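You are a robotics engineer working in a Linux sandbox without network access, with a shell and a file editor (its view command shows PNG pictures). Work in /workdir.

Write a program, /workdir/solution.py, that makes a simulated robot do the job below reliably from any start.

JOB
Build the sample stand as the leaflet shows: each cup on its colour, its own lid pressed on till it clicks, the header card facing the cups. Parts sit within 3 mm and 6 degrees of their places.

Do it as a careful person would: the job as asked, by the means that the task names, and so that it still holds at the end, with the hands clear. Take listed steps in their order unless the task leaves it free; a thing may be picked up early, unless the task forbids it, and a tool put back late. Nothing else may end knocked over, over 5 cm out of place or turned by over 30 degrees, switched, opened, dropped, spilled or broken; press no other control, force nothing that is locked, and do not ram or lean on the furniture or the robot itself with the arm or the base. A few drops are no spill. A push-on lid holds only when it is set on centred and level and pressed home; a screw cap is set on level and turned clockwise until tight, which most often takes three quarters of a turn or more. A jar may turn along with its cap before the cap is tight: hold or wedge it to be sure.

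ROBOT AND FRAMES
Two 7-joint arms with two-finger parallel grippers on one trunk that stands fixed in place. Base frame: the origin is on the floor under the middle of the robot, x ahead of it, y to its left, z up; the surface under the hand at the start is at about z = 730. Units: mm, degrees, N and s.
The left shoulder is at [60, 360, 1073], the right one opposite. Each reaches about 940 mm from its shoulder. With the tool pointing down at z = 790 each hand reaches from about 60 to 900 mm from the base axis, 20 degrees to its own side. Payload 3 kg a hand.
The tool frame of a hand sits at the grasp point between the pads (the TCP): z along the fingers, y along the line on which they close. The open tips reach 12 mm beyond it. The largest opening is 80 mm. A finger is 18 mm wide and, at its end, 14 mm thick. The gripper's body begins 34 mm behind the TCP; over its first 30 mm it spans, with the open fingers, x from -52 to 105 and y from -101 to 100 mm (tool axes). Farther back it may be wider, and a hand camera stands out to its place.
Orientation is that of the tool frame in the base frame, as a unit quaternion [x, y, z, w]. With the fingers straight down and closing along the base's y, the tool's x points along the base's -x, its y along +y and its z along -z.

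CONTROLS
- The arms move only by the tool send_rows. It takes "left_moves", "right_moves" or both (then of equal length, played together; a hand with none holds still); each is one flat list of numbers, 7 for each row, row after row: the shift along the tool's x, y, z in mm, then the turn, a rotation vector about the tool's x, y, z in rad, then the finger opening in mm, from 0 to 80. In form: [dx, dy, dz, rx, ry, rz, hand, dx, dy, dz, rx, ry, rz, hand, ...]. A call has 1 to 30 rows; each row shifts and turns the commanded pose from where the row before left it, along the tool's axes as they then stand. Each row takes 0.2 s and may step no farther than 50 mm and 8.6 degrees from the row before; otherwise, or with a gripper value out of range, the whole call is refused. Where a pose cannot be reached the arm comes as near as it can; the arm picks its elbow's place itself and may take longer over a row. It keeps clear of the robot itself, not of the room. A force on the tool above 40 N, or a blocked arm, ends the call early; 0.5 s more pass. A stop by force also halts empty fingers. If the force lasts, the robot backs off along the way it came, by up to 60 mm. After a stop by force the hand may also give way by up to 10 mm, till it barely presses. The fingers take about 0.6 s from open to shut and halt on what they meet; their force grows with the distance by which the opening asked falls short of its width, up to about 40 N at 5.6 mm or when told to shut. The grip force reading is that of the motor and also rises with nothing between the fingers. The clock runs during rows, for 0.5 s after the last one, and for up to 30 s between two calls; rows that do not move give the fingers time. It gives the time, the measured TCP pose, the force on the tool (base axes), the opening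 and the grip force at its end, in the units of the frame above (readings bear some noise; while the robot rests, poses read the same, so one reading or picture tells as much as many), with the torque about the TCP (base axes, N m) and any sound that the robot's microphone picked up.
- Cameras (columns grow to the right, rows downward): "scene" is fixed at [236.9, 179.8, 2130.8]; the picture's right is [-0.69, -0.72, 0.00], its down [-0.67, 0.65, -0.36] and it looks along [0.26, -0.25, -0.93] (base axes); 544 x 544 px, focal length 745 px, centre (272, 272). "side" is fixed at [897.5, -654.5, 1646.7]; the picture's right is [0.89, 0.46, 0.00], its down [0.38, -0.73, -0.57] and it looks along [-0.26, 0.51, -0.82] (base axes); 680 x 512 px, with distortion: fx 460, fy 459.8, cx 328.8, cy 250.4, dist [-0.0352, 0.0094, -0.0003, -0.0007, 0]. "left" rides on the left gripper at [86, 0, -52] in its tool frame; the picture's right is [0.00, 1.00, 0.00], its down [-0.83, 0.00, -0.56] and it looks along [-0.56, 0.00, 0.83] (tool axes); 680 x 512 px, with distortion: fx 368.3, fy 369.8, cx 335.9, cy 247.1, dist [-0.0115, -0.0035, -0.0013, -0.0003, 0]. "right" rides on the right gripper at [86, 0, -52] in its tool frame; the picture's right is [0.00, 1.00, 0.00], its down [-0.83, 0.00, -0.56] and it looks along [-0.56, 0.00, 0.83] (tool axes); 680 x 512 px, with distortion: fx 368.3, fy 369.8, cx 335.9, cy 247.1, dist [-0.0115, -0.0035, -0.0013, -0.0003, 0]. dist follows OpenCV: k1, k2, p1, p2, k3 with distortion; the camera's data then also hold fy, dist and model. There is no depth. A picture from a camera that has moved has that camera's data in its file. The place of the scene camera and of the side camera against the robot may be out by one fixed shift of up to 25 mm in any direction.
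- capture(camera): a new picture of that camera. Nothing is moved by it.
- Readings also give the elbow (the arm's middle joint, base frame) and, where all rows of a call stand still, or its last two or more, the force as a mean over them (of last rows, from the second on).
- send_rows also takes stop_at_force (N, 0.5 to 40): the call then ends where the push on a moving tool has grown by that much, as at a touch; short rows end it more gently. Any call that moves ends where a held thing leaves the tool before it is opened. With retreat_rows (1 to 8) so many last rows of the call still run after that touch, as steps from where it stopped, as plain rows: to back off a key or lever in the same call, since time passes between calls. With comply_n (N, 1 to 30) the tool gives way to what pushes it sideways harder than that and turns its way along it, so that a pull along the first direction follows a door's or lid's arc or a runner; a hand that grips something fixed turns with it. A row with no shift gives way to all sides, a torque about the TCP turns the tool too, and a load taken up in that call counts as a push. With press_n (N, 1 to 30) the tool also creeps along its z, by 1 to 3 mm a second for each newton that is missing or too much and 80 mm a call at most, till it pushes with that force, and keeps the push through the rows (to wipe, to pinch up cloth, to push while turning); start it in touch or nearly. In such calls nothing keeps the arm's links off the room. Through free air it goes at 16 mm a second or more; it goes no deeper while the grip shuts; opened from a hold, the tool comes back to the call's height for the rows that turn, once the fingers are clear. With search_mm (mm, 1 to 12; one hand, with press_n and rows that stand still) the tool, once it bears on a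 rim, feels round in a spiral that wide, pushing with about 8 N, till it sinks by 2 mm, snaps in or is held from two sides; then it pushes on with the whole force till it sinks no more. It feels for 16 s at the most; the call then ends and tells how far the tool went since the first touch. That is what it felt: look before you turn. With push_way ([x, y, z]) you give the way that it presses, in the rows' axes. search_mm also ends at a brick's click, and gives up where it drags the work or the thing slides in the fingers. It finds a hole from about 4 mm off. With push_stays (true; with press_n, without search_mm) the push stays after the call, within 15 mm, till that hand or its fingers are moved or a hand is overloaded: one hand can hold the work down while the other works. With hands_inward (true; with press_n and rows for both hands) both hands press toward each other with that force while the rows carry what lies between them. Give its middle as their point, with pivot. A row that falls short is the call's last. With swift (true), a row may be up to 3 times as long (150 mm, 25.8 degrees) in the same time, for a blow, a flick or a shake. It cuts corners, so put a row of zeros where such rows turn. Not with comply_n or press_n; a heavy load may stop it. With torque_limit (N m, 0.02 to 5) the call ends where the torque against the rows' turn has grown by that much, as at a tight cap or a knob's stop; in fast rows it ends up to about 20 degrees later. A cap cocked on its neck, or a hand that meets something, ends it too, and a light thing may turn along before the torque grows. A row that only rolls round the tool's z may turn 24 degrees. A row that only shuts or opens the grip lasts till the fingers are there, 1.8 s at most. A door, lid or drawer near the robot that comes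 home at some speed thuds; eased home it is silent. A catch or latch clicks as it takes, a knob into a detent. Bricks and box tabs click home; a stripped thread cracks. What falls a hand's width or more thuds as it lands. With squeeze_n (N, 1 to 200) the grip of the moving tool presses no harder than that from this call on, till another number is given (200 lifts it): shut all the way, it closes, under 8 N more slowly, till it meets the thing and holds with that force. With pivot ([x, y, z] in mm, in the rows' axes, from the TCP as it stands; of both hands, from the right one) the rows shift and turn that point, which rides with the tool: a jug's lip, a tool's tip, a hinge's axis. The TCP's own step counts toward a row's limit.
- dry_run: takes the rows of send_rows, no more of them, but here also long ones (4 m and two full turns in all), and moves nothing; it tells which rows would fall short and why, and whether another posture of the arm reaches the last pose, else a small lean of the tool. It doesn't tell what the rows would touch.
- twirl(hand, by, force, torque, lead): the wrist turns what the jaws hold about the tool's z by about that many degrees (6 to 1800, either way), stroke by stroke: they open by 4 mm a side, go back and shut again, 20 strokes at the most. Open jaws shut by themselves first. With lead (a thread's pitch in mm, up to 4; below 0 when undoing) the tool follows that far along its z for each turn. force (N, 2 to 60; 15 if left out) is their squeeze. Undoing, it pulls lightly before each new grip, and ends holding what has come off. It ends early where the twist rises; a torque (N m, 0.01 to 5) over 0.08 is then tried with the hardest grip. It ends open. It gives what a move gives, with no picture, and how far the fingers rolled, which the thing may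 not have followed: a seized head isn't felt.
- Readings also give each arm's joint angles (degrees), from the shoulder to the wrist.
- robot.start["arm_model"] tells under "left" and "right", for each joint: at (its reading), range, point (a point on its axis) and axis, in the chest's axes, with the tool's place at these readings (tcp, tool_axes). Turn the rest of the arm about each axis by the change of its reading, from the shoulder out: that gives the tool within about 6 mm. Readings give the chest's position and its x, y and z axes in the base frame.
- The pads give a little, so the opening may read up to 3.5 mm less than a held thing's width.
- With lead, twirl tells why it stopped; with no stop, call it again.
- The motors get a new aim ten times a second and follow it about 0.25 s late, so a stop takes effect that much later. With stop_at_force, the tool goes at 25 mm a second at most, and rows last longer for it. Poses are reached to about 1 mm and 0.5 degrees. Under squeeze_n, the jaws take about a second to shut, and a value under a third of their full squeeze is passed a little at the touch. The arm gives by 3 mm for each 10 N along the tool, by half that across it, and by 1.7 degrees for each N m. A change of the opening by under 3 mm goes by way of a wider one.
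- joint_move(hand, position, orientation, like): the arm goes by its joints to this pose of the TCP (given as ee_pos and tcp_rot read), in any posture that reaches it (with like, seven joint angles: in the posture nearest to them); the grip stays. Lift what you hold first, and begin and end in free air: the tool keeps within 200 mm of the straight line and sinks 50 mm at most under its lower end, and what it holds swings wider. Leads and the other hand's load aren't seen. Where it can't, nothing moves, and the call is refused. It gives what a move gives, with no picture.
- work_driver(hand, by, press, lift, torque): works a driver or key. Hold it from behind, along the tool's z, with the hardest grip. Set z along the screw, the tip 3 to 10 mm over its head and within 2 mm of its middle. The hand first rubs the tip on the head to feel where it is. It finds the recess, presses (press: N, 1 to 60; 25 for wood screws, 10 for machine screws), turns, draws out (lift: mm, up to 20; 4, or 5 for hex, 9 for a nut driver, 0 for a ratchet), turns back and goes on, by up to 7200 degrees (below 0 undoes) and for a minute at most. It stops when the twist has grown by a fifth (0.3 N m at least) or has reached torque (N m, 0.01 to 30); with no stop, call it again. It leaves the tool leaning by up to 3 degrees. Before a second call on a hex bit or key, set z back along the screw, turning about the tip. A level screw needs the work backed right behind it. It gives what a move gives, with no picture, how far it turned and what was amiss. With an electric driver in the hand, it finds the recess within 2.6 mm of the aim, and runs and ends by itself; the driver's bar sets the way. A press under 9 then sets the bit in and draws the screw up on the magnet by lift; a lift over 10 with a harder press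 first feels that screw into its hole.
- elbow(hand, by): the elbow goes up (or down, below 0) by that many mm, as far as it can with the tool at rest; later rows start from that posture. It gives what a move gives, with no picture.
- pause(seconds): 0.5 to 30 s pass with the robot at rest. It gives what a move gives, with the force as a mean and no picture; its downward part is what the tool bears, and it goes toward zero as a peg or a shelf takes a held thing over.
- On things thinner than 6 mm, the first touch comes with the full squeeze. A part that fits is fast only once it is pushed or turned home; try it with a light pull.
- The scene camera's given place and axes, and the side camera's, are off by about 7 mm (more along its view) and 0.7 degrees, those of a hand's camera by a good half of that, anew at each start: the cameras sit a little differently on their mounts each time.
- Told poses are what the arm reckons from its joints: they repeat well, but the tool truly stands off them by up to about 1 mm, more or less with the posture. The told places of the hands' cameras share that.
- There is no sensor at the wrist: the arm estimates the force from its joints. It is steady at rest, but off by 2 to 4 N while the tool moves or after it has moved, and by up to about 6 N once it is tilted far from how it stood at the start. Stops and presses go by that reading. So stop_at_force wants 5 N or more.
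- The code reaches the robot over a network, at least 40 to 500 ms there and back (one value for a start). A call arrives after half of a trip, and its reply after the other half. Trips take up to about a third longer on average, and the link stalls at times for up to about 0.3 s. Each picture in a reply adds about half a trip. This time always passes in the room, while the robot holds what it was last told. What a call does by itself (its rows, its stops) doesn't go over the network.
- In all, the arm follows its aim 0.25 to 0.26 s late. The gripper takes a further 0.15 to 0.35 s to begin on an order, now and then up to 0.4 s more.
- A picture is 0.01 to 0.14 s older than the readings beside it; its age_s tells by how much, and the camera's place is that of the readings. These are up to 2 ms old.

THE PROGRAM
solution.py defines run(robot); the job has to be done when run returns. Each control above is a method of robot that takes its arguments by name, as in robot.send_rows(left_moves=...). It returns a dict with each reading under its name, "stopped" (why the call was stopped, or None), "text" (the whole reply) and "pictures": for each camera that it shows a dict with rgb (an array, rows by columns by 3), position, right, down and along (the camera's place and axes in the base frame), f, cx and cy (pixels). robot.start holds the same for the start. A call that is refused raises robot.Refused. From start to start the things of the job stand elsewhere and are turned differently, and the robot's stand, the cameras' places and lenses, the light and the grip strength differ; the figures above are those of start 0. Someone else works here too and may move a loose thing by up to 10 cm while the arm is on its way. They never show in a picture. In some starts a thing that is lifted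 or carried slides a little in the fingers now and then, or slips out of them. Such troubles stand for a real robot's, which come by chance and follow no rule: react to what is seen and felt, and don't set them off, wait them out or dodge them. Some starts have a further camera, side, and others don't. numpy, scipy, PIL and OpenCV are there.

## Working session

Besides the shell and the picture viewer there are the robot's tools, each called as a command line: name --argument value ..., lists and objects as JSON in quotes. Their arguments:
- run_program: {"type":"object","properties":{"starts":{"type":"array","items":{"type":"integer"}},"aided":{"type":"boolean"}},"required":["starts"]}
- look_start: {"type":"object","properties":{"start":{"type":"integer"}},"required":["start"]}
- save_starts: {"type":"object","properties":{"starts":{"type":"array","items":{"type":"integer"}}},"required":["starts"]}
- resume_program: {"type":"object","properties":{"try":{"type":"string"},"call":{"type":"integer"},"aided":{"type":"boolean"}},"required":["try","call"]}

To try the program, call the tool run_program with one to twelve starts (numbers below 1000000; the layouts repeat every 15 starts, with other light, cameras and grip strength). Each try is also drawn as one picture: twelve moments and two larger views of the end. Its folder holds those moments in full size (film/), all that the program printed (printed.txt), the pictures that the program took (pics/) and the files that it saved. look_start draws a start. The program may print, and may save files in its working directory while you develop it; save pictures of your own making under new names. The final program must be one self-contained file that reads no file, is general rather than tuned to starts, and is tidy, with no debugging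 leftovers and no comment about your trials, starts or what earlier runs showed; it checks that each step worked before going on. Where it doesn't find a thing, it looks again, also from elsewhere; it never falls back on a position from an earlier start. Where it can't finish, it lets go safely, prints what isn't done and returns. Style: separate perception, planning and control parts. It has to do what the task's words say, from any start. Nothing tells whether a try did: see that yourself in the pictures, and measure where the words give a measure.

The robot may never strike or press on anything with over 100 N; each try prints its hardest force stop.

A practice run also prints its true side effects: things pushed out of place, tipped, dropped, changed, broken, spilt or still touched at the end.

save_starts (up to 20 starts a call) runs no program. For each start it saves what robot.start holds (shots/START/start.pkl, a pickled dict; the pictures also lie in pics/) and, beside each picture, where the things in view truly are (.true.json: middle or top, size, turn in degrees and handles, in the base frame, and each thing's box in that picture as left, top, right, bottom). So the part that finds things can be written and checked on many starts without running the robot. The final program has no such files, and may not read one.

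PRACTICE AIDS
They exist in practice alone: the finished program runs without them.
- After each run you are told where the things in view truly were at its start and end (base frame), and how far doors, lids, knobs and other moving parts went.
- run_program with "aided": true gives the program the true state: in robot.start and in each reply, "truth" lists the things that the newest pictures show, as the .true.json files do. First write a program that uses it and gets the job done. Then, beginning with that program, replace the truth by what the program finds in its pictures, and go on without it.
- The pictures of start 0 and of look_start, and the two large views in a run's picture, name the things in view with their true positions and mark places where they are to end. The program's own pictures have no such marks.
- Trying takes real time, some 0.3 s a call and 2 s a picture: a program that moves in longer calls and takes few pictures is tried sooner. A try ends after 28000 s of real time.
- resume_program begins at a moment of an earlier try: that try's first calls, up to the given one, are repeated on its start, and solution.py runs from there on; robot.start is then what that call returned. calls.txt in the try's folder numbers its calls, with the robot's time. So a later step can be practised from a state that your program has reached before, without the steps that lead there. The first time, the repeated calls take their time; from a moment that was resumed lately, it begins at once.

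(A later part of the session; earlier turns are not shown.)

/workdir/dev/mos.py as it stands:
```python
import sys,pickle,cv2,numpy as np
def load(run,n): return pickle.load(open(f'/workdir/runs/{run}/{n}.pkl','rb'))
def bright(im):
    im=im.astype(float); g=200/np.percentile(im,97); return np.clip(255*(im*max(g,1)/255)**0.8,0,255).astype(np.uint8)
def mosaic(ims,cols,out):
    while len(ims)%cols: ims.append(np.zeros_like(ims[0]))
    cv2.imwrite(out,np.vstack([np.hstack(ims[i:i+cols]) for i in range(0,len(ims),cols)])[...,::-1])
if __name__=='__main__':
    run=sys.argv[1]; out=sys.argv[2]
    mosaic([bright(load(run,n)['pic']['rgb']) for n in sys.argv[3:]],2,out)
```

View /workdir/dev/a.png

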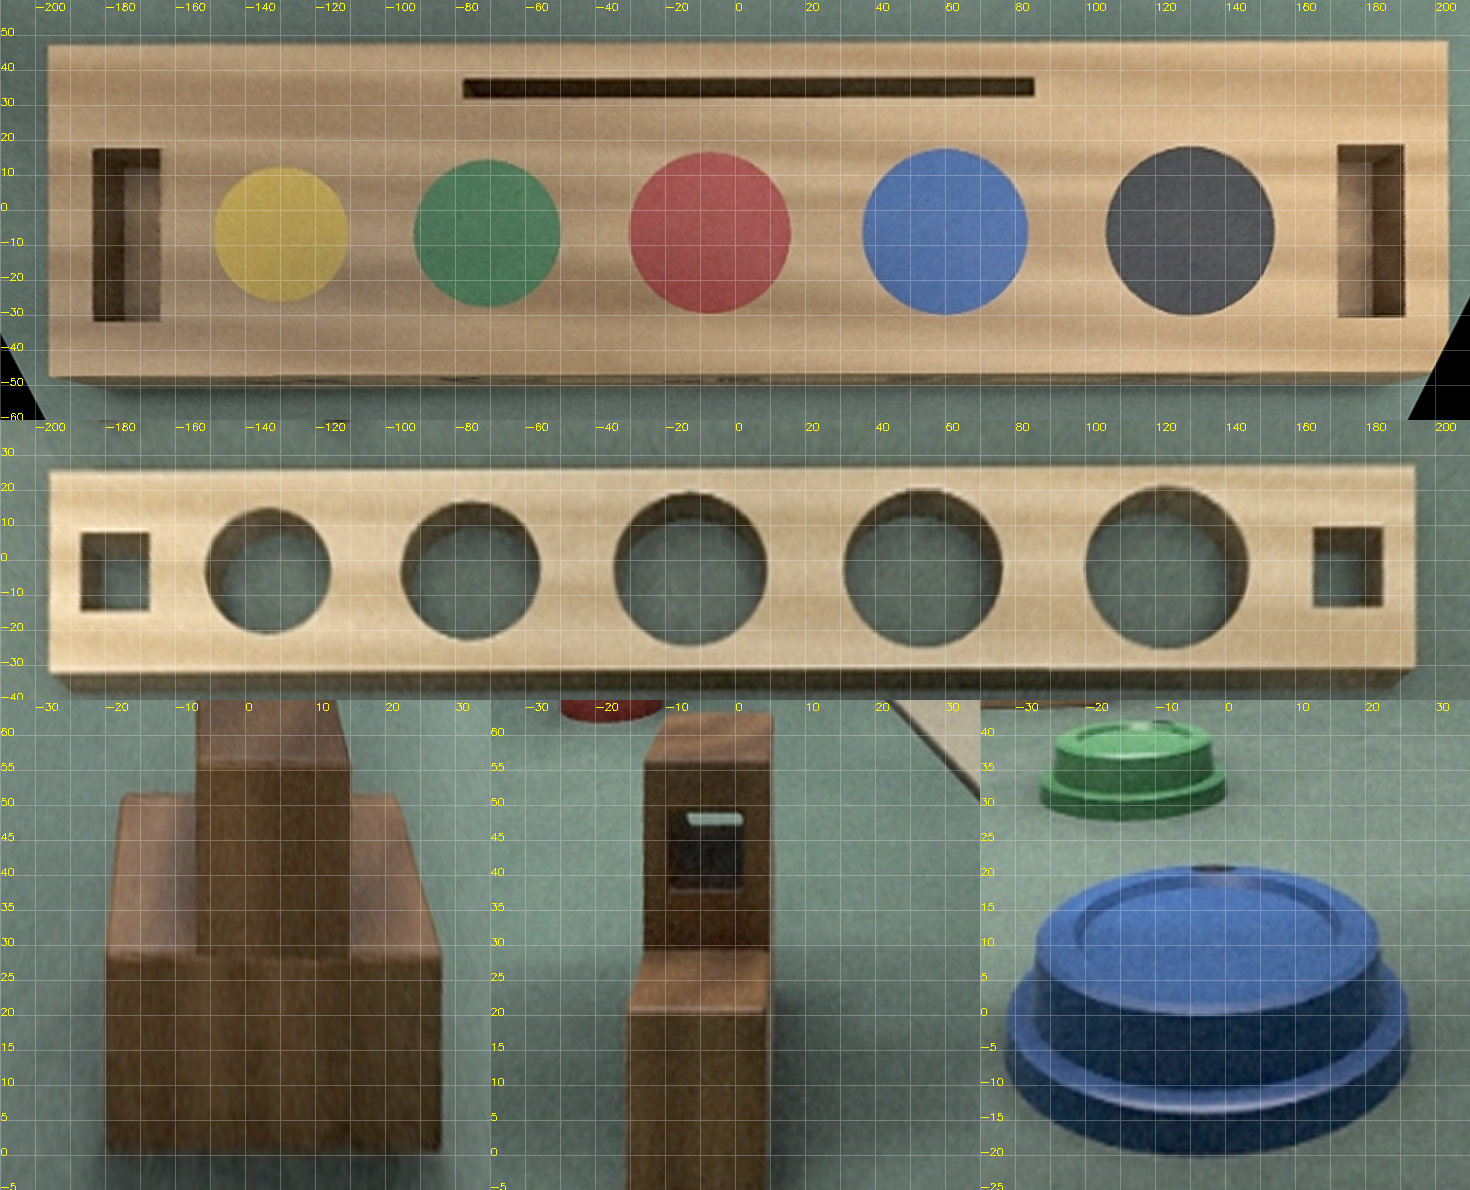

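View /workdir/dev/b.png

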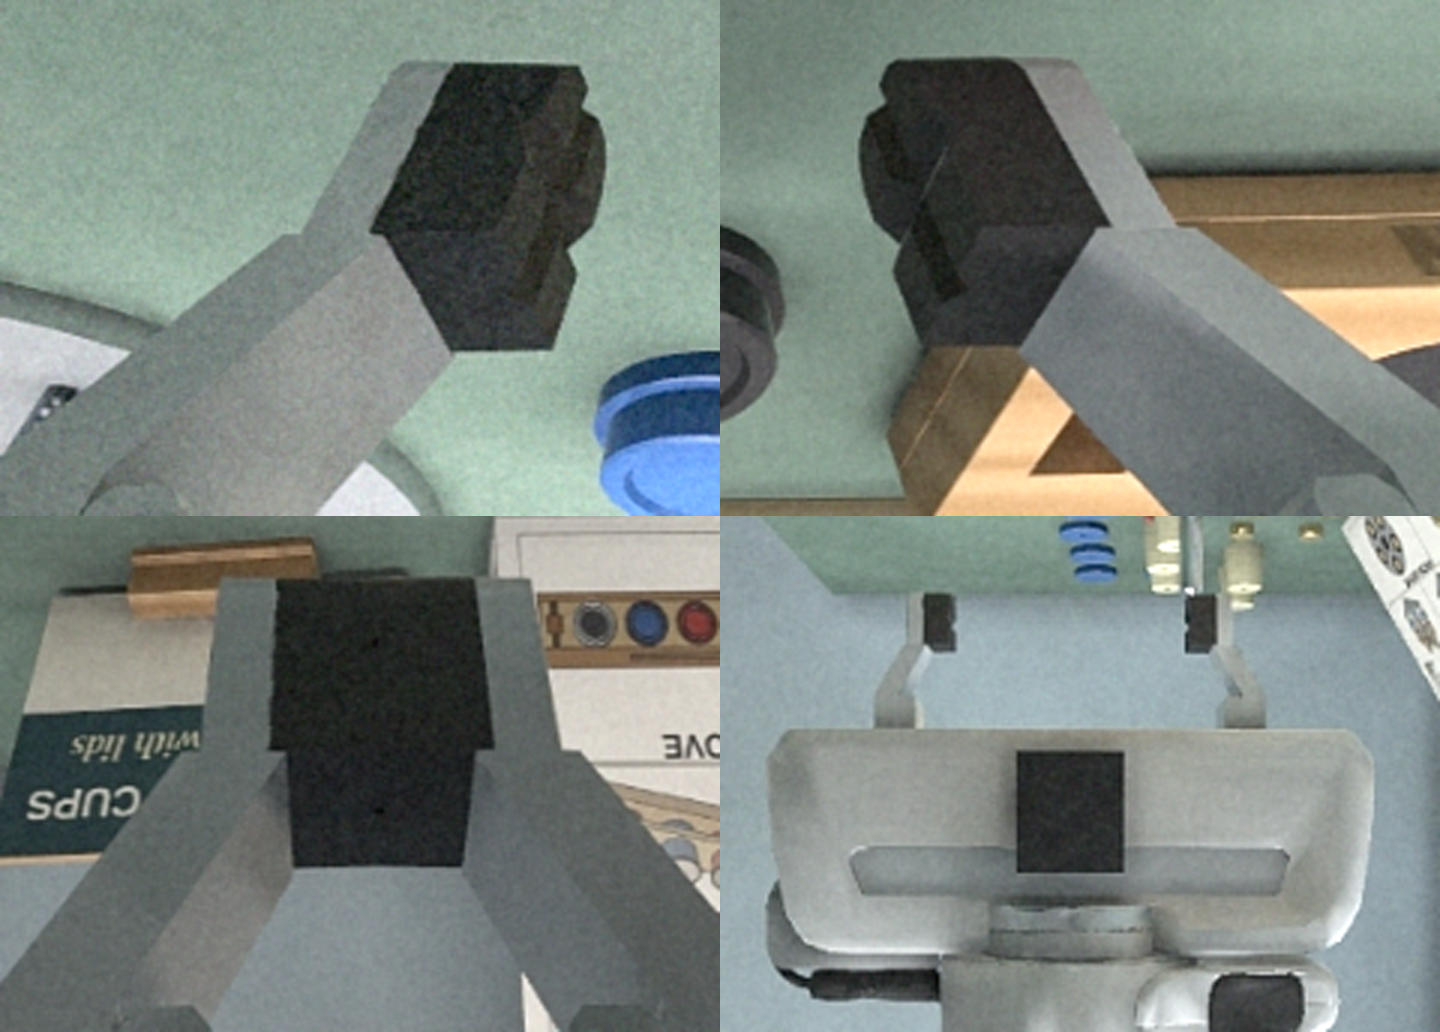

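```bash
cd /workdir/dev; python3 - <<'E'
import pickle,numpy as np
from scipy.spatial.transform import Rotation as Rot
np.set_printoptions(precision=3,suppress=True,linewidth=200)
for s in range(0,15,2):
    st=pickle.load(open(f'../shots/{s}/start.pkl','rb'))
    for h in('left','right'):
        p=st['pictures'][h]; R=Rot.from_quat(st[h+'_tcp_rot']).as_matrix(); t=np.array(st[h+'_ee_pos'])
        print(s,h,R.T@(p['position']-t),R.T@p['along'],R.T@p['right'],p['f'],p['fy'],p['cx'],p['cy'],p['dist'],p['rgb'].shape)
# FK consistency of the arm model over starts
for s in range(0,15,5):
    st=pickle.load(open(f'../shots/{s}/start.pkl','rb'))
    for h in('left','right'):
        m=st['arm_model'][h]; print(s,h,m['range'][6],np.array(m['tcp'])+st['chest position']-st[h+'_ee_pos'])
from mos import load
for n in ['base_l0','base_l2','base_l6','base_l8','base_r2','card_0','card_2','lidy_0']:
    d=load('004_start8',n)['last']; h='left' if '_l' in n else 'right'
    print(n,d[h+'_ee_pos'],d[h+'_joint angles'],d[h+'_elbow'],[v for k,v in d.items() if 'allow' in k])
E
```

```text
0 left [ 86.302  -0.255 -52.   ] [-0.563  0.001  0.827] [ 0.     1.    -0.001] 368.3 369.8 335.9 247.1 [-0.011 -0.004 -0.001 -0.     0.   ] (512, 680, 3)
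0 right [ 86.3     0.073 -52.4  ] [-0.563  0.001  0.826] [-0.     1.    -0.002] 368.3 369.8 335.9 247.1 [-0.011 -0.004 -0.001 -0.     0.   ] (512, 680, 3)
2 left [ 86.604   0.373 -52.327] [-0.562  0.     0.827] [-0.002  1.    -0.002] 368.3 369.8 335.9 247.1 [-0.011 -0.004 -0.001 -0.     0.   ] (512, 680, 3)
2 right [ 86.504   0.273 -52.327] [-0.563 -0.001  0.827] [-0.002  1.    -0.   ] 368.3 369.8 335.9 247.1 [-0.011 -0.004 -0.001 -0.     0.   ] (512, 680, 3)
4 left [ 83.8   0.2 -48.1] [-0.562  0.001  0.827] [ 0.002  1.    -0.   ] 368.3 369.8 335.9 247.1 [-0.011 -0.004 -0.001 -0.     0.   ] (512, 680, 3)
4 right [ 86.5   0.1 -52.4] [-0.563  0.001  0.827] [ 0.002  1.    -0.   ] 368.3 369.8 335.9 247.1 [-0.011 -0.004 -0.001 -0.     0.   ] (512, 680, 3)
6 left [ 86.4   0.1 -52.4] [-0.562  0.001  0.827] [ 0.001  1.    -0.   ] 368.3 369.8 335.9 247.1 [-0.011 -0.004 -0.001 -0.     0.   ] (512, 680, 3)
6 right [ 86.396  -0.027 -52.073] [-0.562 -0.001  0.827] [0.    1.    0.001] 368.3 369.8 335.9 247.1 [-0.011 -0.004 -0.001 -0.     0.   ] (512, 680, 3)
8 left [ 86.5    -0.173 -52.2  ] [-0.562 -0.001  0.827] [-0.     1.     0.001] 368.3 369.8 335.9 247.1 [-0.011 -0.004 -0.001 -0.     0.   ] (512, 680, 3)
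8 right [ 86.501   0.046 -52.3  ] [-0.562 -0.002  0.827] [-0.002  1.     0.001] 368.3 369.8 335.9 247.1 [-0.011 -0.004 -0.001 -0.     0.   ] (512, 680, 3)
10 left [ 86.5     0.131 -52.1  ] [-0.561  0.     0.828] [0.001 1.    0.001] 368.3 369.8 335.9 247.1 [-0.011 -0.004 -0.001 -0.     0.   ] (512, 680, 3)
10 right [ 86.296  -0.145 -52.173] [-0.562  0.001  0.827] [ 0.002  1.    -0.   ] 368.3 369.8 335.9 247.1 [-0.011 -0.004 -0.001 -0.     0.   ] (512, 680, 3)
12 left [ 86.5     0.404 -52.199] [-0.562 -0.     0.827] [0.001 1.    0.001] 368.3 369.8 335.9 247.1 [-0.011 -0.004 -0.001 -0.     0.   ] (512, 680, 3)
12 right [ 86.2  -0.2 -52.5] [-0.562  0.001  0.827] [0.001 1.    0.   ] 368.3 369.8 335.9 247.1 [-0.011 -0.004 -0.001 -0.     0.   ] (512, 680, 3)
14 left [ 86.2  -0.2 -52. ] [-0.562  0.002  0.827] [ 0.001  1.    -0.001] 368.3 369.8 335.9 247.1 [-0.011 -0.004 -0.001 -0.     0.   ] (512, 680, 3)
14 right [ 86.3   0.  -52. ] [-0.562  0.001  0.827] [ 0.     1.    -0.001] 368.3 369.8 335.9 247.1 [-0.011 -0.004 -0.001 -0.     0.   ] (512, 680, 3)
0 left [-209.0, 119.0] [ 0.  -0.4  0. ]
0 right [-209.0, 119.0] [-0.2 -0.2  0.2]
5 left [-209.0, 119.0] [ 0.  -0.3  0. ]
5 right [-209.0, 119.0] [ 0.  -0.1 -0.2]
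10 left [-209.0, 119.0] [ 0.2  0.  -0.3]
10 right [-209.0, 119.0] [ 0.2  0.  -0.1]
base_l0 [583.8, 149.5, 849.4] [15.1, 22.9, 6.6, 124.0, -4.6, 33.6, 24.9] [249.1, 299.1, 1331.9] [[270.0, -130.0]]
base_l2 [584.6, 150.0, 850.0] [-16.2, 28.6, 37.4, 122.9, -28.7, 37.0, -133.8] [274.9, 370.0, 1318.9] [[90.0, -310.0]]
base_l6 [584.8, 60.5, 929.9] [27.0, 19.3, 2.8, 114.7, -1.3, 45.9, 90.8] [219.9, 274.0, 1344.0] [[330.0, -30.0]]
base_l8 [558.4, 150.5, 829.7] [67.4, 33.9, -50.8, 137.7, -53.6, -15.3, 84.4] [202.9, 181.9, 1306.0] [[330.0, -160.0]]
base_r2 [584.7, -119.6, 850.4] [-15.2, 31.3, 39.7, 120.2, -31.5, 38.8, -129.6] [285.2, -366.0, 1309.9] [[310.0, -90.0]]
card_0 [790.4, -269.9, 849.6] [3.2, 41.8, 3.9, 97.8, -13.7, 21.1, 17.6] [330.9, -339.0, 1254.1] [[140.0, -250.0]]
card_2 [799.8, -380.0, 900.3] [-19.1, 48.1, 24.9, 75.7, -21.1, 60.9, -66.1] [341.0, -420.9, 1227.9] [[200.0, -150.0]]
lidy_0 [458.9, -282.1, 789.6] [0.3, 15.3, 8.3, 153.4, -11.3, 11.7, 19.5] [221.9, -347.1, 1356.0] [[160.0, -270.0]]
```

```bash
mkdir -p /workdir/src; cd /workdir/src; cat > a_geom.py <<'E'
"""Builds the cup sample stand: uprights, shelf, pegs, cups, lids and header card.

Units are mm, degrees, N and s. A pose is a 4 x 4 matrix in the robot's base frame.
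"""
import itertools
from dataclasses import dataclass, field

import cv2
import numpy as np
from scipy.spatial.transform import Rotation


# ======================================================================================
# Geometry
# ======================================================================================

def shift(x=0.0, y=0.0, z=0.0):
    pose = np.eye(4)
    pose[:3, 3] = x, y, z
    return pose


def turn(axis, degrees):
    a, b = {'x': (1, 2), 'y': (2, 0), 'z': (0, 1)}[axis]
    c, s = np.cos(np.radians(degrees)), np.sin(np.radians(degrees))
    pose = np.eye(4)
    pose[a, a], pose[a, b], pose[b, a], pose[b, b] = c, -s, s, c
    return pose


def flat(x, y, z, yaw=0.0):
    return shift(x, y, z) @ turn('z', yaw)


def twist(v):
    """The pose of a shift v[:3] with a rotation vector v[3:] in degrees."""
    pose = shift(*v[:3])
    pose[:3, :3] = cv2.Rodrigues(np.radians(np.asarray(v[3:], float)))[0]
    return pose


def untwist(pose):
    return np.r_[pose[:3, 3], Rotation.from_matrix(pose[:3, :3]).as_rotvec(degrees=True)]


def inverse(pose):
    out = np.eye(4)
    out[:3, :3] = pose[:3, :3].T
    out[:3, 3] = -pose[:3, :3].T @ pose[:3, 3]
    return out


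def apply(pose, points):
    return np.asarray(points, float) @ pose[:3, :3].T + pose[:3, 3]


def yaw_of(pose):
    return np.degrees(np.arctan2(pose[1, 0] - pose[0, 1], pose[0, 0] + pose[1, 1]))


def tilt_of(pose):
    return np.degrees(np.arccos(np.clip(pose[2, 2], -1, 1)))


def wrap(degrees, period=360.0):
    return (degrees + period / 2) % period - period / 2


def gap(a, b):
    """Distance and angle between two poses."""
    v = untwist(inverse(a) @ b)
    return np.linalg.norm(v[:3]), np.linalg.norm(v[3:])


class Convex:
    """A convex solid: the points p with normals @ p <= offsets."""

    def __init__(self, normals, offsets, corners):
        self.normals, self.offsets = np.array(normals, float), np.array(offsets, float)
        self.corners = np.array(corners, float)

    @classmethod
    def box(cls, xs, ys, zs):
        lo, hi = np.array([sorted(xs), sorted(ys), sorted(zs)]).T
        return cls(np.r_[np.eye(3), -np.eye(3)], np.r_[hi, -lo], list(itertools.product(xs, ys, zs)))

    @classmethod
    def cone(cls, x, y, zs, radii, outer=False, sides=24):
        """A cut cone as a prism, drawn inside the circle or, with outer, round it."""
        angles = np.arange(sides) * 2 * np.pi / sides
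        ring = np.c_[np.cos(angles), np.sin(angles)]
        r0, r1 = np.array(radii) * (1.0 if outer else np.cos(np.pi / sides))
        slope = (r1 - r0) / (zs[1] - zs[0])
        scale = 1 / np.hypot(1, slope)
        normals = np.r_[np.c_[ring, np.full(sides, -slope)] * scale, [[0, 0, 1], [0, 0, -1]]]
        offsets = np.r_[(ring @ [x, y] + r0 - slope * zs[0]) * scale, zs[1], -zs[0]]
        corners = np.vstack([np.c_[ring * r + [x, y], np.full(sides, z)] for r, z in zip(radii, zs)])
        return cls(normals, offsets, corners)

    def crossing(self, points, rays, grow):
        """The stretch of t in which points + t * rays lies in the solid, grown by so much."""
        room = self.offsets + grow - points @ self.normals.T
        rate = rays @ self.normals.T
        t = room / np.where(np.abs(rate) < 1e-9, 1e-9, rate)
        leaving = rate > -1e-9
        return np.where(leaving, -np.inf, t).max(1), np.where(leaving, t, np.inf).min(1)

    def distance(self, points):
        """A lower bound of the distance from the solid, below zero inside it."""
        return (points @ self.normals.T - self.offsets).max(-1)


class Shape:
    """A thing's solids with their hollows, and the edges that a picture shows of it."""

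    def __init__(self, spacing=2.0):
        self.spacing = spacing
        self.solids, self.cones = [], []
        self.points, self.tangents = np.zeros((0, 3)), np.zeros((0, 3))

    def solid(self, body, *hollows):
        self.solids.append((body, hollows))

    def line(self, a, b):
        a, b = np.array(a, float), np.array(b, float)
        length = np.linalg.norm(b - a)
        count = max(2, int(length / self.spacing + 0.37))
        inset = min(1.2, length / 4) / length
        self.points = np.r_[self.points, a + np.linspace(inset, 1 - inset, count)[:, None] * (b - a)]
        self.tangents = np.r_[self.tangents, np.tile((b - a) / length, (count, 1))]

    def outline(self, xs, ys, zs):
        """The edges of a box, or of a rectangle where one of the spans is a single value."""
        for a, b in itertools.combinations(itertools.product(xs, ys, zs), 2):
            if np.count_nonzero(np.subtract(a, b)) == 1:
                self.line(a, b)

    def circle(self, x, y, z, radius, count=48):
        angles = (np.arange(count) + 0.5) * 2 * np.pi / count
        c, s, zero = np.cos(angles), np.sin(angles), np.zeros(count)
        self.points = np.r_[self.points, np.c_[x + radius * c, y + radius * s, zero + z]]
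        self.tangents = np.r_[self.tangents, np.c_[-s, c, zero]]

    def cone(self, zs, radii, *hollows):
        self.solid(Convex.cone(0, 0, zs, radii), *hollows)
        self.cones.append((zs, radii))

    def edges(self, eye):
        """Edge points and tangents, with the cones' silhouettes as seen from the eye."""
        points, tangents = [self.points], [self.tangents]
        for (z0, z1), (r0, r1) in self.cones:
            level = r0 + (r1 - r0) / (z1 - z0) * (eye[2] - z0)
            spread = np.arccos(np.clip(level / max(np.hypot(*eye[:2]), 1e-6), -1, 1))
            for angle in np.arctan2(eye[1], eye[0]) + np.array([spread, -spread]):
                a, b = (np.array([r * np.cos(angle), r * np.sin(angle), z]) for r, z in ((r0, z0), (r1, z1)))
                steps = np.linspace(0.15, 0.85, max(2, int((z1 - z0) / self.spacing + 0.37)))
                points.append(a + steps[:, None] * (b - a))
                tangents.append(np.tile((b - a) / np.linalg.norm(b - a), (len(steps), 1)))
        return np.vstack(points), np.vstack(tangents)

    def hides(self, points, eye, grow=-0.08):
        """Which of the points (in the shape's frame) lie behind the shape for the eye."""
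        rays = eye - points
        hidden = np.zeros(len(points), bool)
        for body, hollows in self.solids:
            enter, leave = body.crossing(points, rays, grow)
            enter, leave = np.maximum(enter, 0), np.minimum(leave, 1)
            hit = np.flatnonzero((enter < leave) & ~hidden)
            for hollow in hollows:
                first, last = hollow.crossing(points[hit], rays[hit], -grow)
                hit = hit[(first > enter[hit]) | (last < leave[hit])]
            hidden[hit] = True
        return hidden

    def distance(self, points):
        return np.min([body.distance(points) for body, _ in self.solids], axis=0)

    def corners(self):
        return np.vstack([body.corners for body, _ in self.solids])

E
cat > ../dev/dims.py <<'E'
import sys; sys.path.insert(0,'/workdir/src'); sys.path.insert(0,'/workdir/dev')
from a_geom import *
from mos import load,bright,mosaic
import pickle
np.set_printoptions(precision=2,suppress=True,linewidth=200)
C=['y','g','r','b','k']
D=dict(bL=198,bW=47,bH=22,mx=176,my=-7,mw=9.6,ml=24.6,sl=80.7,sy=34.6,sw=2.9,
 sL=195,sW=29,sH=9,qw=9.8,ql=11.5,qx=176,
 uw=9,ul=24,uh=28,tl=11,th=55,hw=5.2,hz0=37.3,hz1=47.7,
 pw=4.5,pl=28,pc=4,pe=3.2,
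 cw=80,ct=2.5,cz0=6,cz1=121,cband=55,
 fx=9,fy=9.5,fz0=-8,fz1=12,fo=14)
for c,x,r,h in zip(C,[-132.5,-74,-11,56,125],[19,21,23,23.5,24],[18,20,22,22.7,23.4]):
    D['x'+c]=x;D['r'+c]=r;D['h'+c]=h;D['sx'+c]=x
for c,r,h,l in zip(C,[20.5,23,25,26.5,28],[42,47,50,56,64],[22.5,24.5,27,28.5,30]):
    D['cR'+c]=r;D['cH'+c]=h;D['cB'+c]=r*0.72;D['lR'+c]=l;D['lT'+c]=l-4.3;D['lU'+c]=l-3.3;D['lI'+c]=l-9.5
D.update(rim=0.9,rimw=2.0,cT=1.3,lH=14,lS=5.5)
pm=lambda v,c=0:(c-v,c+v)
def base(D):
    s=Shape(4); H=D['bH']; hol=[]
    s.outline(pm(D['bL']),pm(D['bW']),(H,))
    for x in pm(D['mx']):
        s.outline(pm(D['mw'],x),pm(D['ml'],D['my']),(H,))
    s.outline(pm(D['sl']),pm(D['sw'],D['sy']),(H,))
    for c in C: s.circle(D['x'+c],D['my'],H,D['r'+c])
    s.solid(Convex.box(pm(D['bL']),pm(D['bW']),(0,H))); return s
def shelf(D):
    s=Shape(3); H=D['sH']; hol=[]
    s.outline(pm(D['sL']),pm(D['sW']),(0,H))
    for x in pm(D['qx']):
        s.outline(pm(D['qw'],x),pm(D['ql']),(0,H)); hol.append(Convex.box(pm(D['qw'],x),pm(D['ql']),(-1,H+1)))
    for c in C:
        s.circle(D['sx'+c],0,H,D['h'+c]); s.circle(D['sx'+c],0,0,D['h'+c]); hol.append(Convex.cone(D['sx'+c],0,(-1,H+1),[D['h'+c]]*2,True))
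    s.solid(Convex.box(pm(D['sL']),pm(D['sW']),(0,H)),*hol); return s
def upright(D):
    s=Shape(1.5); w,l,h,t,T=[D[k] for k in('uw','ul','uh','tl','th')]
    prof=[(-l,0),(l,0),(l,h),(t,h),(t,T),(-t,T),(-t,h),(-l,h)]
    for (a,b) in zip(prof,prof[1:]+prof[:1]):
        for x in pm(w): s.line((x,*a),(x,*b))
        s.line((-w,*a),(w,*a))
    for y in pm(t): s.outline(pm(D['hw']),(y,),(D['hz0'],D['hz1']))
    s.solid(Convex.box(pm(w),pm(l),(0,h)))
    s.solid(Convex.box(pm(w),pm(t),(0,T)),Convex.box(pm(D['hw']),pm(t+1),(D['hz0'],D['hz1']))); return s
def peg(D):
    s=Shape(1.5); w,l,c,e=D['pw'],D['pl'],D['pc'],D['pe']
    for sx in(-1,1):
        for sz in(-1,1):
            s.line((sx*w,-l+c,w+sz*w),(sx*w,l-c,w+sz*w))
            for sy in(-1,1): s.line((sx*w,sy*(l-c),w+sz*w),(sx*e,sy*l,w+sz*e))
    for y in pm(l): s.outline(pm(e),(y,),pm(e,w))
    s.solid(Convex.box(pm(w),pm(l-c),(0,2*w))); s.solid(Convex.box(pm(e),pm(l),pm(e,w))); return s
def cup(c):
    def f(D):
        s=Shape(2); R,H,B=D['cR'+c],D['cH'+c],D['cB'+c]
        s.circle(0,0,H-D['rim'],R,64); s.circle(0,0,H-D['rim'],R-D['rimw'],64); s.circle(0,0,0,B)
        s.cone((0,H-2.5),(B,R-D['cT'])); return s
    return f
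def lid(c):
    def f(D):
        s=Shape(2); R=D['lR'+c]
        s.circle(0,0,0,R);s.circle(0,0,D['lS'],R);s.circle(0,0,D['lS'],D['lU'+c]);s.circle(0,0,D['lH'],D['lT'+c]);s.circle(0,0,D['lH'],D['lI'+c])
        s.cone((0,D['lS']),(R,R)); s.cone((D['lS'],D['lH']),(D['lU'+c],D['lT'+c])); return s
    return f
def fingers(w):
    def f(D):
        s=Shape(1.0); x,z0,z1=D['fx'],D['fz0'],D['fz1']
        for g in(-1,1):
            a,b=g*(w/2+2),g*(w/2+D['fy'])
            s.line((x,a,z1),(x,b,z1)); s.line((x,b,z1-1),(x,b,z0)); s.line((-x,a,z0),(-x,b,z0))
            s.line((x,g*(w/2+D['fo']),z1-2),(x,g*(w/2+D['fo']),z0))
            s.line((-x,b,z0),(x,b,z0))
        return s
    return f
def fingerocc(w):
    s=Shape()
    for g in(-1,1):
        s.solid(Convex.box(pm(10),(g*(w/2-1),g*(w/2+15)),(-9,13)))
        s.solid(Convex.box(pm(11.5),(g*(w/2+8),g*(w/2+27)),(-36,-7)))
    return s
class Pic:
    def __init__(s,d):
        p=d['pic']; s.p=p; s.T=np.eye(4); s.T[:3,:3]=Rotation.from_matrix(np.array([p['right'],p['down'],p['along']]).T).as_matrix(); s.T[:3,3]=p['position']
        L=d['last']; s.h=min(('left','right'),key=lambda h:np.linalg.norm(np.array(L[h+'_ee_pos'])-p['position']))
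        s.tool=shift(*L[s.h+'_ee_pos']); s.tool[:3,:3]=Rotation.from_quat(L[s.h+'_tcp_rot']).as_matrix(); s.w=L[s.h+'_width']
        s.im=cv2.GaussianBlur(p['rgb'].astype(np.float32),(0,0),0.7)
    def px(s,c):
        p=s.p;x,y=c[...,0]/c[...,2],c[...,1]/c[...,2]
        k1,k2,p1,p2,k3=p['dist']; r2=x*x+y*y; q=1+k1*r2+k2*r2**2
        return np.stack([p['f']*(x*q+2*p1*x*y+p2*(r2+2*x*x))+p['cx'],p['fy']*(y*q+p1*(r2+2*y*y)+2*p2*x*y)+p['cy']],-1)
def search(pic,uv,n,r):
    t=np.c_[-n[:,1],n[:,0]]; ks=np.arange(-r-1,r+1.01,0.5)
    prof=0
    for a in(-1.5,0,1.5):
        q=(uv[:,None]+ks[None,:,None]*n[:,None]+a*t[:,None]).astype(np.float32)
        prof=prof+cv2.remap(pic.im,q[...,0],q[...,1],cv2.INTER_LINEAR)/3
    g=np.linalg.norm(prof[:,2:]-prof[:,:-2],axis=2); ks=ks[1:-1]
    pk=np.zeros_like(g); m=(g[:,1:-1]>=g[:,2:])&(g[:,1:-1]>g[:,:-2]); pk[:,1:-1]=g[:,1:-1]*m
    rel=pk/(prof.mean((1,2))[:,None]+20)
    i=np.argmax(np.sqrt(rel)*np.exp(-0.5*(ks/(0.7*r))**2),1).clip(1,len(ks)-2); j=np.arange(len(i))
    a,b,c=g[j,i-1],g[j,i],g[j,i+1]
    return ks[i]+0.25*(a-c)/np.minimum(a-2*b+c,-1e-6), rel[j,i]
E
cat > ../dev/dimfit.py <<'E'
from dims import *
import glob,os
run='004_start8'
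names=[os.path.basename(f)[:-4] for f in sorted(glob.glob(f'/workdir/runs/{run}/*.pkl'))]
pics={n:Pic(load(run,n)) for n in names if not n.startswith('hand')}
obj={'base':(base,flat(589,15,730,-90)),'shelf':(shelf,flat(703,-22,730,-90)),'u0':(upright,flat(781,161,730,-78)),'u1':(upright,flat(658,367,730,100)),
'p0':(peg,flat(782,91,730,-96)),'p1':(peg,flat(778,-195,730,178))}
for c,x,y in zip(C,[645,431,863,462,545],[269,-6,345,263,422]): obj['c'+c]=(cup(c),flat(x,y,730))
for c,x,y in zip(C,[459,747,428,630,587],[-282,-324,-196,-346,-245]): obj['l'+c]=(lid(c),flat(x,y,730))
M={h:twist(np.mean([untwist(inverse(p.tool)@p.T) for p in pics.values() if p.h==h],0)) for h in('left','right')}
print({h:untwist(M[h]) for h in M})
X={'cam'+h:np.zeros(6) for h in M}; S={k:np.array([4,4,4,.5,.5,.5]) for k in X}
X['camleft'][:3]=[-3.5,1,-1.5]; X['camright'][:3]=[2.5,0,2]
for n in pics: X['P'+n]=np.zeros(6); S['P'+n]=np.array([.5,.5,.5,.06,.06,.06])
for o in obj: X['O'+o]=np.zeros(6); S['O'+o]=np.array([2,2,.02,.001,.001,1])
S['Olk'][:2]=8
for k,v in D.items(): X[k]=np.array([float(v)]); S[k]=np.array([1.5])
X['pp']=np.zeros(3);S['pp']=np.array([.5,.5,.002])
S['bL'][:]=.2
X0={k:v.copy() for k,v in X.items()}
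for h in M: X0['cam'+h][:]=0
off={};n=0
for k in X: off[k]=n;n+=len(X[k])
class DD(dict):
    def __init__(s,X): s.X=X; s.used=set()
    def __getitem__(s,k): s.used.add(k); return s.X[k][0]
def rel(n,o):
    p=pics[n]
    if o=='fing': return inverse(M[p.h]@twist(X['cam'+p.h]))
    return inverse(p.T@twist(X['P'+n])@twist(X['cam'+p.h]))@obj[o][1]@twist(X['O'+o])
def px(p,c):
    u=p.px(c); return u+X['pp'][:2]+X['pp'][2]*(u-[p.p['cx'],p.p['cy']])
def step(objs,r,fitd,draw=False):
    H=np.zeros((n,n));g=np.zeros(n); stat={}
    fs={o:(obj[o][0] if o!='fing' else fingers(80.05)) for o in objs}
    sh={};dsh={}
    for o in objs:
        d=DD(X); sh[o]=fs[o](d); dsh[o]={}
        for k in (d.used if fitd else []):
            X[k][0]+=1e-4; dsh[o][k]=fs[o](DD(X)); X[k][0]-=1e-4
    occ={o:obj[o][0](DD(X)) for o in obj}
    for nm,p in pics.items():
        if draw: im=cv2.resize(bright(p.p['rgb']),None,fx=3,fy=3,interpolation=cv2.INTER_CUBIC)
        for o in objs:
            if o=='fing' and p.w<79: continue
            T=rel(nm,o); eye=inverse(T)[:3,3]; P,tn=sh[o].edges(eye); c=apply(T,P)
            ok=(c[:,2]>40)&(np.abs(c[:,0])<c[:,2])&(np.abs(c[:,1])<c[:,2])&(c[:,2]<(420 if o in('base','shelf') else 260))
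            if ok.sum()<10: continue
            uv=px(p,c); ok&=(uv[:,0]>8)&(uv[:,0]<672)&(uv[:,1]>8)&(uv[:,1]<504)
            ok&=~sh[o].hides(P,eye)
            if o!='fing':
                Tf=inverse(rel(nm,'fing')); ok&=~fingerocc(p.w).hides(apply(Tf,c),Tf[:3,3])
                for o2 in obj:
                    if o2!=o:
                        Tf=inverse(rel(nm,o2)); i=np.flatnonzero(ok); ok[i]&=~occ[o2].hides(apply(Tf,c[i]),Tf[:3,3],0.7)
            if ok.sum()<10: continue
            P,tn,uv=P[ok],tn[ok],uv[ok]
            t=px(p,apply(T,P+tn*.1))-uv; t/=np.linalg.norm(t,axis=1)[:,None]+1e-9; nn=np.c_[-t[:,1],t[:,0]]
            e,s=search(p,uv,nn,r)
            w=np.clip(s/.08,0,1)**2/(1+(e/(0.2*r))**2)**2*(0.1 if o!='fing' else 0.03)/0.3**2
            cols=[];J=[]
            for k in ['cam'+p.h,'pp']+([] if o=='fing' else['P'+nm,'O'+o]):
                for i in range(len(X[k])):
                    X[k][i]+=1e-4; J.append(((px(p,apply(rel(nm,o),P))-uv)*nn).sum(1)/1e-4); X[k][i]-=1e-4; cols.append(off[k]+i)
            for k,s2 in dsh[o].items():
                P2=s2.edges(eye)[0]
                if len(P2)!=len(ok): continue
                J.append(((px(p,apply(T,P2[ok]))-uv)*nn).sum(1)/1e-4); cols.append(off[k])
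            J=np.array(J).T; H[np.ix_(cols,cols)]+=J.T@(J*w[:,None]); g[cols]+=J.T@(w*e)
            stat.setdefault(o,[]).extend(np.abs(e[s>.05]))
            if draw:
                for u,ee,ss in zip(uv,e,s): cv2.circle(im,tuple(((u+.5)*3*4-2).astype(int)),5,(0,255,255) if abs(ee)<.7 and ss>.04 else (255,0,0),-1,cv2.LINE_AA,2)
        if draw: cv2.imwrite(f'/workdir/dev/ov/{nm}.png',im[...,::-1])
    for k in X:
        i=np.arange(len(X[k]))+off[k]; H[i,i]+=1/S[k]**2; g[i]+=(X0[k]-X[k])/S[k]**2
    dx=np.linalg.solve(H,g)
    for k in X: X[k]+=dx[off[k]:off[k]+len(X[k])]
    print(r,{o:round(float(np.median(v)),2) for o,v in stat.items()},X['camleft'],X['camright'],X['pp'])
    return np.sqrt(np.diag(np.linalg.inv(H)))
if __name__=='__main__':
    os.makedirs('/workdir/dev/ov',exist_ok=True)
    for r in(14,10,7,5): step(['base','shelf'],r,False)
    for r in(4,3): step(['base','shelf'],r,True)
    for r in(12,8,5): step(['base','shelf','lk'],r if r<6 else r,False)
    al=list(obj)+['fing']
    for r in(5,4): step(al,r,False)
    for r in(5,4,3,3,2.5,2.5): sd=step(al,r,True)
    step(al,2.5,True,True)
    print(' '.join(f'{k}={X[k][0]:.2f}'+(f'±{sd[off[k]]:.1f}' if sd[off[k]]>.12 else '') for k in D))
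    for o in obj: print(o,X['O'+o][[0,1,5]],end='; ')
    print(); print(np.std([X['P'+n] for n in pics],0))
    pickle.dump(X,open('/workdir/dev/X8.pkl','wb'))
E
cd ../dev; time python3 dimfit.py
```

```text
{'left': array([ 86.43,   0.02, -52.06, -26.81, -26.86,  87.08]), 'right': array([ 86.3 ,  -0.07, -52.06, -26.77, -26.85,  87.1 ])}
14 {'base': 4.2, 'shelf': 4.47} [-2.24  0.91 -1.19 -0.22 -0.27  0.04] [ 0.12  0.49  1.99 -0.43 -0.19  0.17] [-1.61  2.35 -0.  ]
10 {'base': 2.2, 'shelf': 2.88} [-1.68  0.98 -0.35 -0.08 -0.36  0.05] [-1.03  0.3   2.64 -0.53 -0.2   0.31] [-2.18  2.12 -0.01]
7 {'base': 1.1, 'shelf': 1.6} [-0.9   0.73 -0.12  0.05 -0.37  0.02] [-1.24 -0.06  2.72 -0.54 -0.12  0.35] [-1.5   1.19 -0.01]
5 {'base': 0.7, 'shelf': 0.79} [-0.42  0.4  -0.05  0.09 -0.35  0.01] [-1.18 -0.17  2.54 -0.52 -0.05  0.35] [-0.84  0.56 -0.01]
4 {'base': 0.53, 'shelf': 0.51} [-0.35  0.25  0.38  0.07 -0.33  0.02] [-1.49  0.09  2.39 -0.45  0.01  0.32] [-0.63  0.54 -0.  ]
3 {'base': 0.36, 'shelf': 0.36} [-0.46  0.15  0.68  0.06 -0.28  0.05] [-1.67  0.22  2.41 -0.41  0.04  0.3 ] [-0.55  0.53 -0.  ]
12 {'base': 0.49, 'shelf': 1.32, 'lk': 3.33} [ 0.36 -0.49  0.97  0.04 -0.26  0.08] [-1.71  0.28  2.12 -0.34  0.02  0.31] [-0.71 -0.06 -0.  ]
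8 {'base': 0.52, 'shelf': 0.57, 'lk': 2.44} [ 0.76 -1.04  0.66 -0.   -0.2   0.1 ] [-1.46 -0.2   1.6  -0.39  0.03  0.3 ] [-0.51 -0.69  0.  ]
5 {'base': 0.39, 'shelf': 0.33, 'lk': 1.65} [ 0.92 -1.19  0.72 -0.03 -0.18  0.11] [-1.42 -0.27  1.48 -0.4   0.05  0.3 ] [-0.45 -0.76  0.  ]
5 {'base': 0.37, 'shelf': 0.31, 'u0': 1.25, 'u1': 1.57, 'cy': 1.33, 'fing': 2.34, 'p0': 1.36, 'cg': 1.0, 'cb': 1.9, 'lk': 1.56, 'lg': 1.06, 'lr': 1.47, 'ly': 1.24, 'p1': 0.86, 'lb': 1.26, 'ck': 1.94, 'cr': 1.79} [ 0.85 -1.28  0.62 -0.04 -0.18  0.11] [-1.58 -0.28  1.36 -0.4   0.05  0.3 ] [-0.55 -0.81  0.  ]
4 {'base': 0.35, 'shelf': 0.29, 'u0': 0.83, 'u1': 1.22, 'cy': 1.08, 'fing': 1.89, 'p0': 0.57, 'cg': 0.81, 'cb': 1.47, 'lk': 1.39, 'lg': 0.81, 'lr': 1.25, 'ly': 1.01, 'p1': 0.4, 'lb': 0.97, 'ck': 1.45, 'cr': 1.58} [ 0.82 -1.34  0.59 -0.04 -0.17  0.11] [-1.7  -0.27  1.3  -0.4   0.06  0.29] [-0.63 -0.81  0.  ]
5 {'base': 0.35, 'shelf': 0.3, 'u0': 0.9, 'u1': 1.31, 'cy': 1.2, 'fing': 1.78, 'p0': 1.13, 'cg': 0.8, 'cb': 1.89, 'lk': 1.63, 'lg': 0.88, 'lr': 1.27, 'ly': 0.95, 'p1': 0.34, 'lb': 0.97, 'ck': 1.9, 'cr': 2.16} [ 0.82 -1.28  0.8  -0.04 -0.18  0.11] [-1.9  -0.04  1.54 -0.38  0.08  0.27] [-0.65 -0.46  0.  ]
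4 {'base': 0.21, 'shelf': 0.21, 'u0': 0.69, 'u1': 1.03, 'cy': 1.04, 'fing': 1.45, 'p0': 0.67, 'cg': 0.68, 'cb': 1.43, 'lk': 1.38, 'lg': 0.59, 'lr': 1.06, 'ly': 0.69, 'p1': 0.25, 'lb': 0.71, 'ck': 1.46, 'cr': 1.53} [ 0.87 -1.29  0.97 -0.05 -0.19  0.11] [-2.06  0.08  1.73 -0.37  0.09  0.26] [-0.69 -0.31  0.  ]
3 {'base': 0.17, 'shelf': 0.16, 'u0': 0.54, 'u1': 0.81, 'cy': 0.86, 'fing': 0.87, 'p0': 0.6, 'cg': 0.56, 'cb': 1.12, 'lk': 1.16, 'lg': 0.46, 'lr': 0.84, 'ly': 0.57, 'p1': 0.21, 'lb': 0.6, 'ck': 1.24, 'cr': 1.0} [ 0.98 -1.29  1.11 -0.06 -0.2   0.11] [-2.16  0.11  1.81 -0.36  0.1   0.26] [-0.65 -0.25 -0.  ]
3 {'base': 0.16, 'shelf': 0.15, 'u0': 0.51, 'u1': 0.78, 'cy': 0.83, 'fing': 0.61, 'p0': 0.57, 'cg': 0.46, 'cb': 1.1, 'lk': 1.17, 'lg': 0.43, 'lr': 0.78, 'ly': 0.51, 'p1': 0.21, 'lb': 0.53, 'ck': 1.27, 'cr': 1.0} [ 1.11 -1.27  1.23 -0.08 -0.2   0.11] [-2.2   0.15  1.83 -0.35  0.11  0.26] [-0.56 -0.2  -0.  ]
2.5 {'base': 0.15, 'shelf': 0.14, 'u0': 0.46, 'u1': 0.62, 'cy': 0.73, 'fing': 0.38, 'p0': 0.46, 'cg': 0.36, 'cb': 1.02, 'lk': 1.06, 'lg': 0.4, 'lr': 0.63, 'ly': 0.44, 'p1': 0.21, 'lb': 0.45, 'ck': 1.11, 'cr': 0.97} [ 1.21 -1.27  1.32 -0.09 -0.21  0.12] [-2.2   0.15  1.85 -0.34  0.11  0.27] [-0.5  -0.16 -0.  ]
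2.5 {'base': 0.15, 'shelf': 0.13, 'u0': 0.45, 'u1': 0.6, 'cy': 0.71, 'fing': 0.34, 'p0': 0.39, 'cg': 0.35, 'cb': 0.96, 'lk': 1.05, 'lg': 0.4, 'lr': 0.56, 'ly': 0.4, 'p1': 0.21, 'lb': 0.4, 'ck': 1.05, 'cr': 0.94} [ 1.3  -1.26  1.37 -0.09 -0.21  0.12] [-2.19  0.16  1.84 -0.34  0.11  0.27] [-0.46 -0.14 -0.  ]
2.5 {'base': 0.15, 'shelf': 0.13, 'u0': 0.45, 'u1': 0.57, 'cy': 0.72, 'fing': 0.32, 'p0': 0.39, 'cg': 0.32, 'cb': 0.96, 'lk': 1.05, 'lg': 0.4, 'lr': 0.5, 'ly': 0.34, 'p1': 0.2, 'lb': 0.39, 'ck': 1.03, 'cr': 0.94} [ 1.38 -1.25  1.41 -0.09 -0.21  0.12] [-2.19  0.16  1.82 -0.34  0.11  0.27] [-0.43 -0.13 -0.  ]
bL=198.30 bW=46.93 bH=21.84 mx=176.28 my=-6.93 mw=9.54 ml=24.51 sl=81.02±0.1 sy=34.15 sw=2.92 sL=195.36 sW=28.98 sH=8.76 qw=9.96 ql=11.51 qx=176.39 uw=9.06 ul=24.01 uh=27.32 tl=10.97 th=54.55 hw=5.31 hz0=36.75±0.2 hz1=47.29±0.1 pw=4.39 pl=27.97 pc=3.38±0.6 pe=3.31 cw=80.00±1.5 ct=2.50±1.5 cz0=6.00±1.5 cz1=121.00±1.5 cband=55.00±1.5 fx=9.08 fy=9.23 fz0=-7.71±0.1 fz1=11.95±0.2 fo=14.02 xy=-132.47 ry=18.98 hy=18.07 sxy=-132.39 xg=-74.19 rg=20.78 hg=19.97 sxg=-74.20 xr=-11.20 rr=22.87 hr=22.08 sxr=-11.26 xb=55.47 rb=23.46 hb=22.74 sxb=55.36 xk=124.93 rk=23.95 hk=23.33 sxk=124.82 cRy=20.58 cHy=42.12±0.6 cBy=15.10 lRy=21.94 lTy=17.86 lUy=18.52 lIy=13.14 cRg=22.80 cHg=47.53±0.6 cBg=16.84 lRg=24.27 lTg=20.16 lUg=20.82 lIg=15.12 cRr=23.96±0.5 cHr=49.92±0.7 cBr=18.64±0.7 lRr=26.69 lTr=22.58 lUr=23.36 lIr=17.56 cRb=26.51±0.1 cHb=55.84±0.6 cBb=18.86±0.2 lRb=27.90 lTb=23.79 lUb=24.43 lIb=18.97 cRk=27.89 cHk=63.54±0.6 cBk=20.26±0.1 lRk=29.93 lTk=25.68 lUk=26.72 lIk=20.66 rim=1.01±0.6 rimw=1.99 cT=1.50 lH=13.92 lS=5.28
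base [-0.63 -0.29  0.04]; shelf [-0.26  0.38 -0.15]; u0 [-0.5  -0.33 -0.25]; u1 [0.82 0.23 0.  ]; p0 [-0.46  0.23  0.24]; p1 [-0.45 -0.03 -0.17]; cy [-0.33  0.27 -0.  ]; cg [0.06 0.39 0.  ]; cr [ 0.09 -0.79 -0.  ]; cb [ 0.03  0.41 -0.  ]; ck [-0.04  0.32  0.  ]; ly [-0.15  0.37 -0.  ]; lg [ 0.05  0.02 -0.  ]; lr [-0.45 -0.04 -0.  ]; lb [-0.12  0.09 -0.  ]; lk [-1.24 -0.01 -0.  ]; 
[1.43 0.46 0.45 0.05 0.06 0.03]
real	0m40.831s
user	0m53.791s
sys	0m0.918s
```

```bash
cd /workdir/dev; python3 - <<'E'
from dims import *
X=pickle.load(open('X8.pkl','rb'))
for k in X:
    if k[0]=='P': print(k,X[k])
def crop(n,x,y,w=230,h=170): return cv2.imread(f'ov/{n}.png')[y*3:(y+h)*3,x*3:(x+w)*3,::-1]
mosaic([crop('up_0',210,160),crop('up_2',220,170),crop('cupb_0',220,160),crop('lidb_1',220,150),crop('base_l1',20,340),crop('base_l1',440,340)],2,'a.png')
E
```

```text
Pbase_l0 [-0.27 -0.29  0.57  0.05 -0.    0.  ]
Pbase_l1 [-1.41 -0.64  0.45  0.04 -0.08 -0.05]
Pbase_l2 [-0.61  0.36  0.64  0.   -0.02 -0.04]
Pbase_l3 [ 2.36  0.23  1.04 -0.03  0.07 -0.01]
Pbase_l4 [ 2.28 -0.06  0.32  0.06  0.09 -0.  ]
Pbase_l5 [ 3.16 -0.43  0.34  0.02  0.09 -0.01]
Pbase_l6 [-0.89  1.6  -0.46 -0.09 -0.04 -0.09]
Pbase_l7 [ 3.48 -0.37  0.79 -0.01  0.08 -0.  ]
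Pbase_l8 [0.2  0.03 0.51 0.04 0.04 0.05]
Pbase_r0 [-0.64 -0.08 -0.08 -0.02  0.02  0.03]
Pbase_r1 [ 3.41 -0.62  0.27 -0.08  0.17  0.04]
Pbase_r2 [-0.04 -0.12 -0.08  0.   -0.05 -0.06]
Pbase_r3 [-0.24  0.04 -0.5   0.   -0.05 -0.06]
Pbase_r4 [ 0.1   0.02 -0.36 -0.   -0.04 -0.06]
Pbase_r5 [-0.25  0.38 -0.21  0.04  0.02 -0.01]
Pcard_0 [ 0.05  0.26  0.27 -0.01 -0.01  0.01]
Pcard_1 [-0.69 -0.18 -0.22 -0.03 -0.01  0.03]
Pcard_2 [-0.31 -0.23 -0.26  0.01 -0.02 -0.01]
Pclosed [-0.39 -0.09 -0.18 -0.01  0.01 -0.01]
Pcupb_0 [-1.27 -0.32  0.08  0.08 -0.05  0.08]
Pcupg_0 [-0.47  1.05 -1.37 -0.19 -0.06  0.  ]
Pcupg_1 [ 2.93 -0.83  0.12  0.    0.14  0.06]
Pcupk_0 [-1.19  0.49 -0.44 -0.03 -0.07 -0.01]
Pcupy_0 [-2.17  0.   -0.65  0.04 -0.1   0.03]
Plidb_0 [-0.41  0.12  0.16  0.01 -0.03  0.02]
Plidb_1 [-0.47  0.26  0.16  0.02 -0.02 -0.  ]
Plidg_0 [ 0.55  0.35 -0.16 -0.    0.02 -0.01]
Plidk_0 [ 1.14 -0.07 -0.02  0.01  0.04  0.01]
Plidr_0 [-0.42 -0.1   0.02  0.02 -0.03 -0.04]
Plidy_0 [-0.48 -0.09 -0.34 -0.01 -0.04  0.02]
Ppeg_0 [ 1.96  0.32 -0.05 -0.02  0.07  0.03]
Pshelf_l0 [-1.38 -0.37  0.25  0.02 -0.02 -0.02]
Pshelf_l1 [-0.58 -0.06  0.42  0.03  0.01  0.01]
Pshelf_r0 [-0.72  0.09 -0.07  0.01 -0.    0.02]
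Pup_0 [ 0.2  -0.29 -0.16 -0.   -0.    0.  ]
Pup_1 [-1.02  0.87 -0.85 -0.1  -0.04 -0.05]
Pup_2 [ 2.3  -0.71  0.17  0.06  0.13 -0.02]
Pup_3 [ 0.23 -0.43 -0.18  0.03  0.    0.  ]
Pup_4 [-0.1  -0.11  0.08  0.01  0.    0.01]
```

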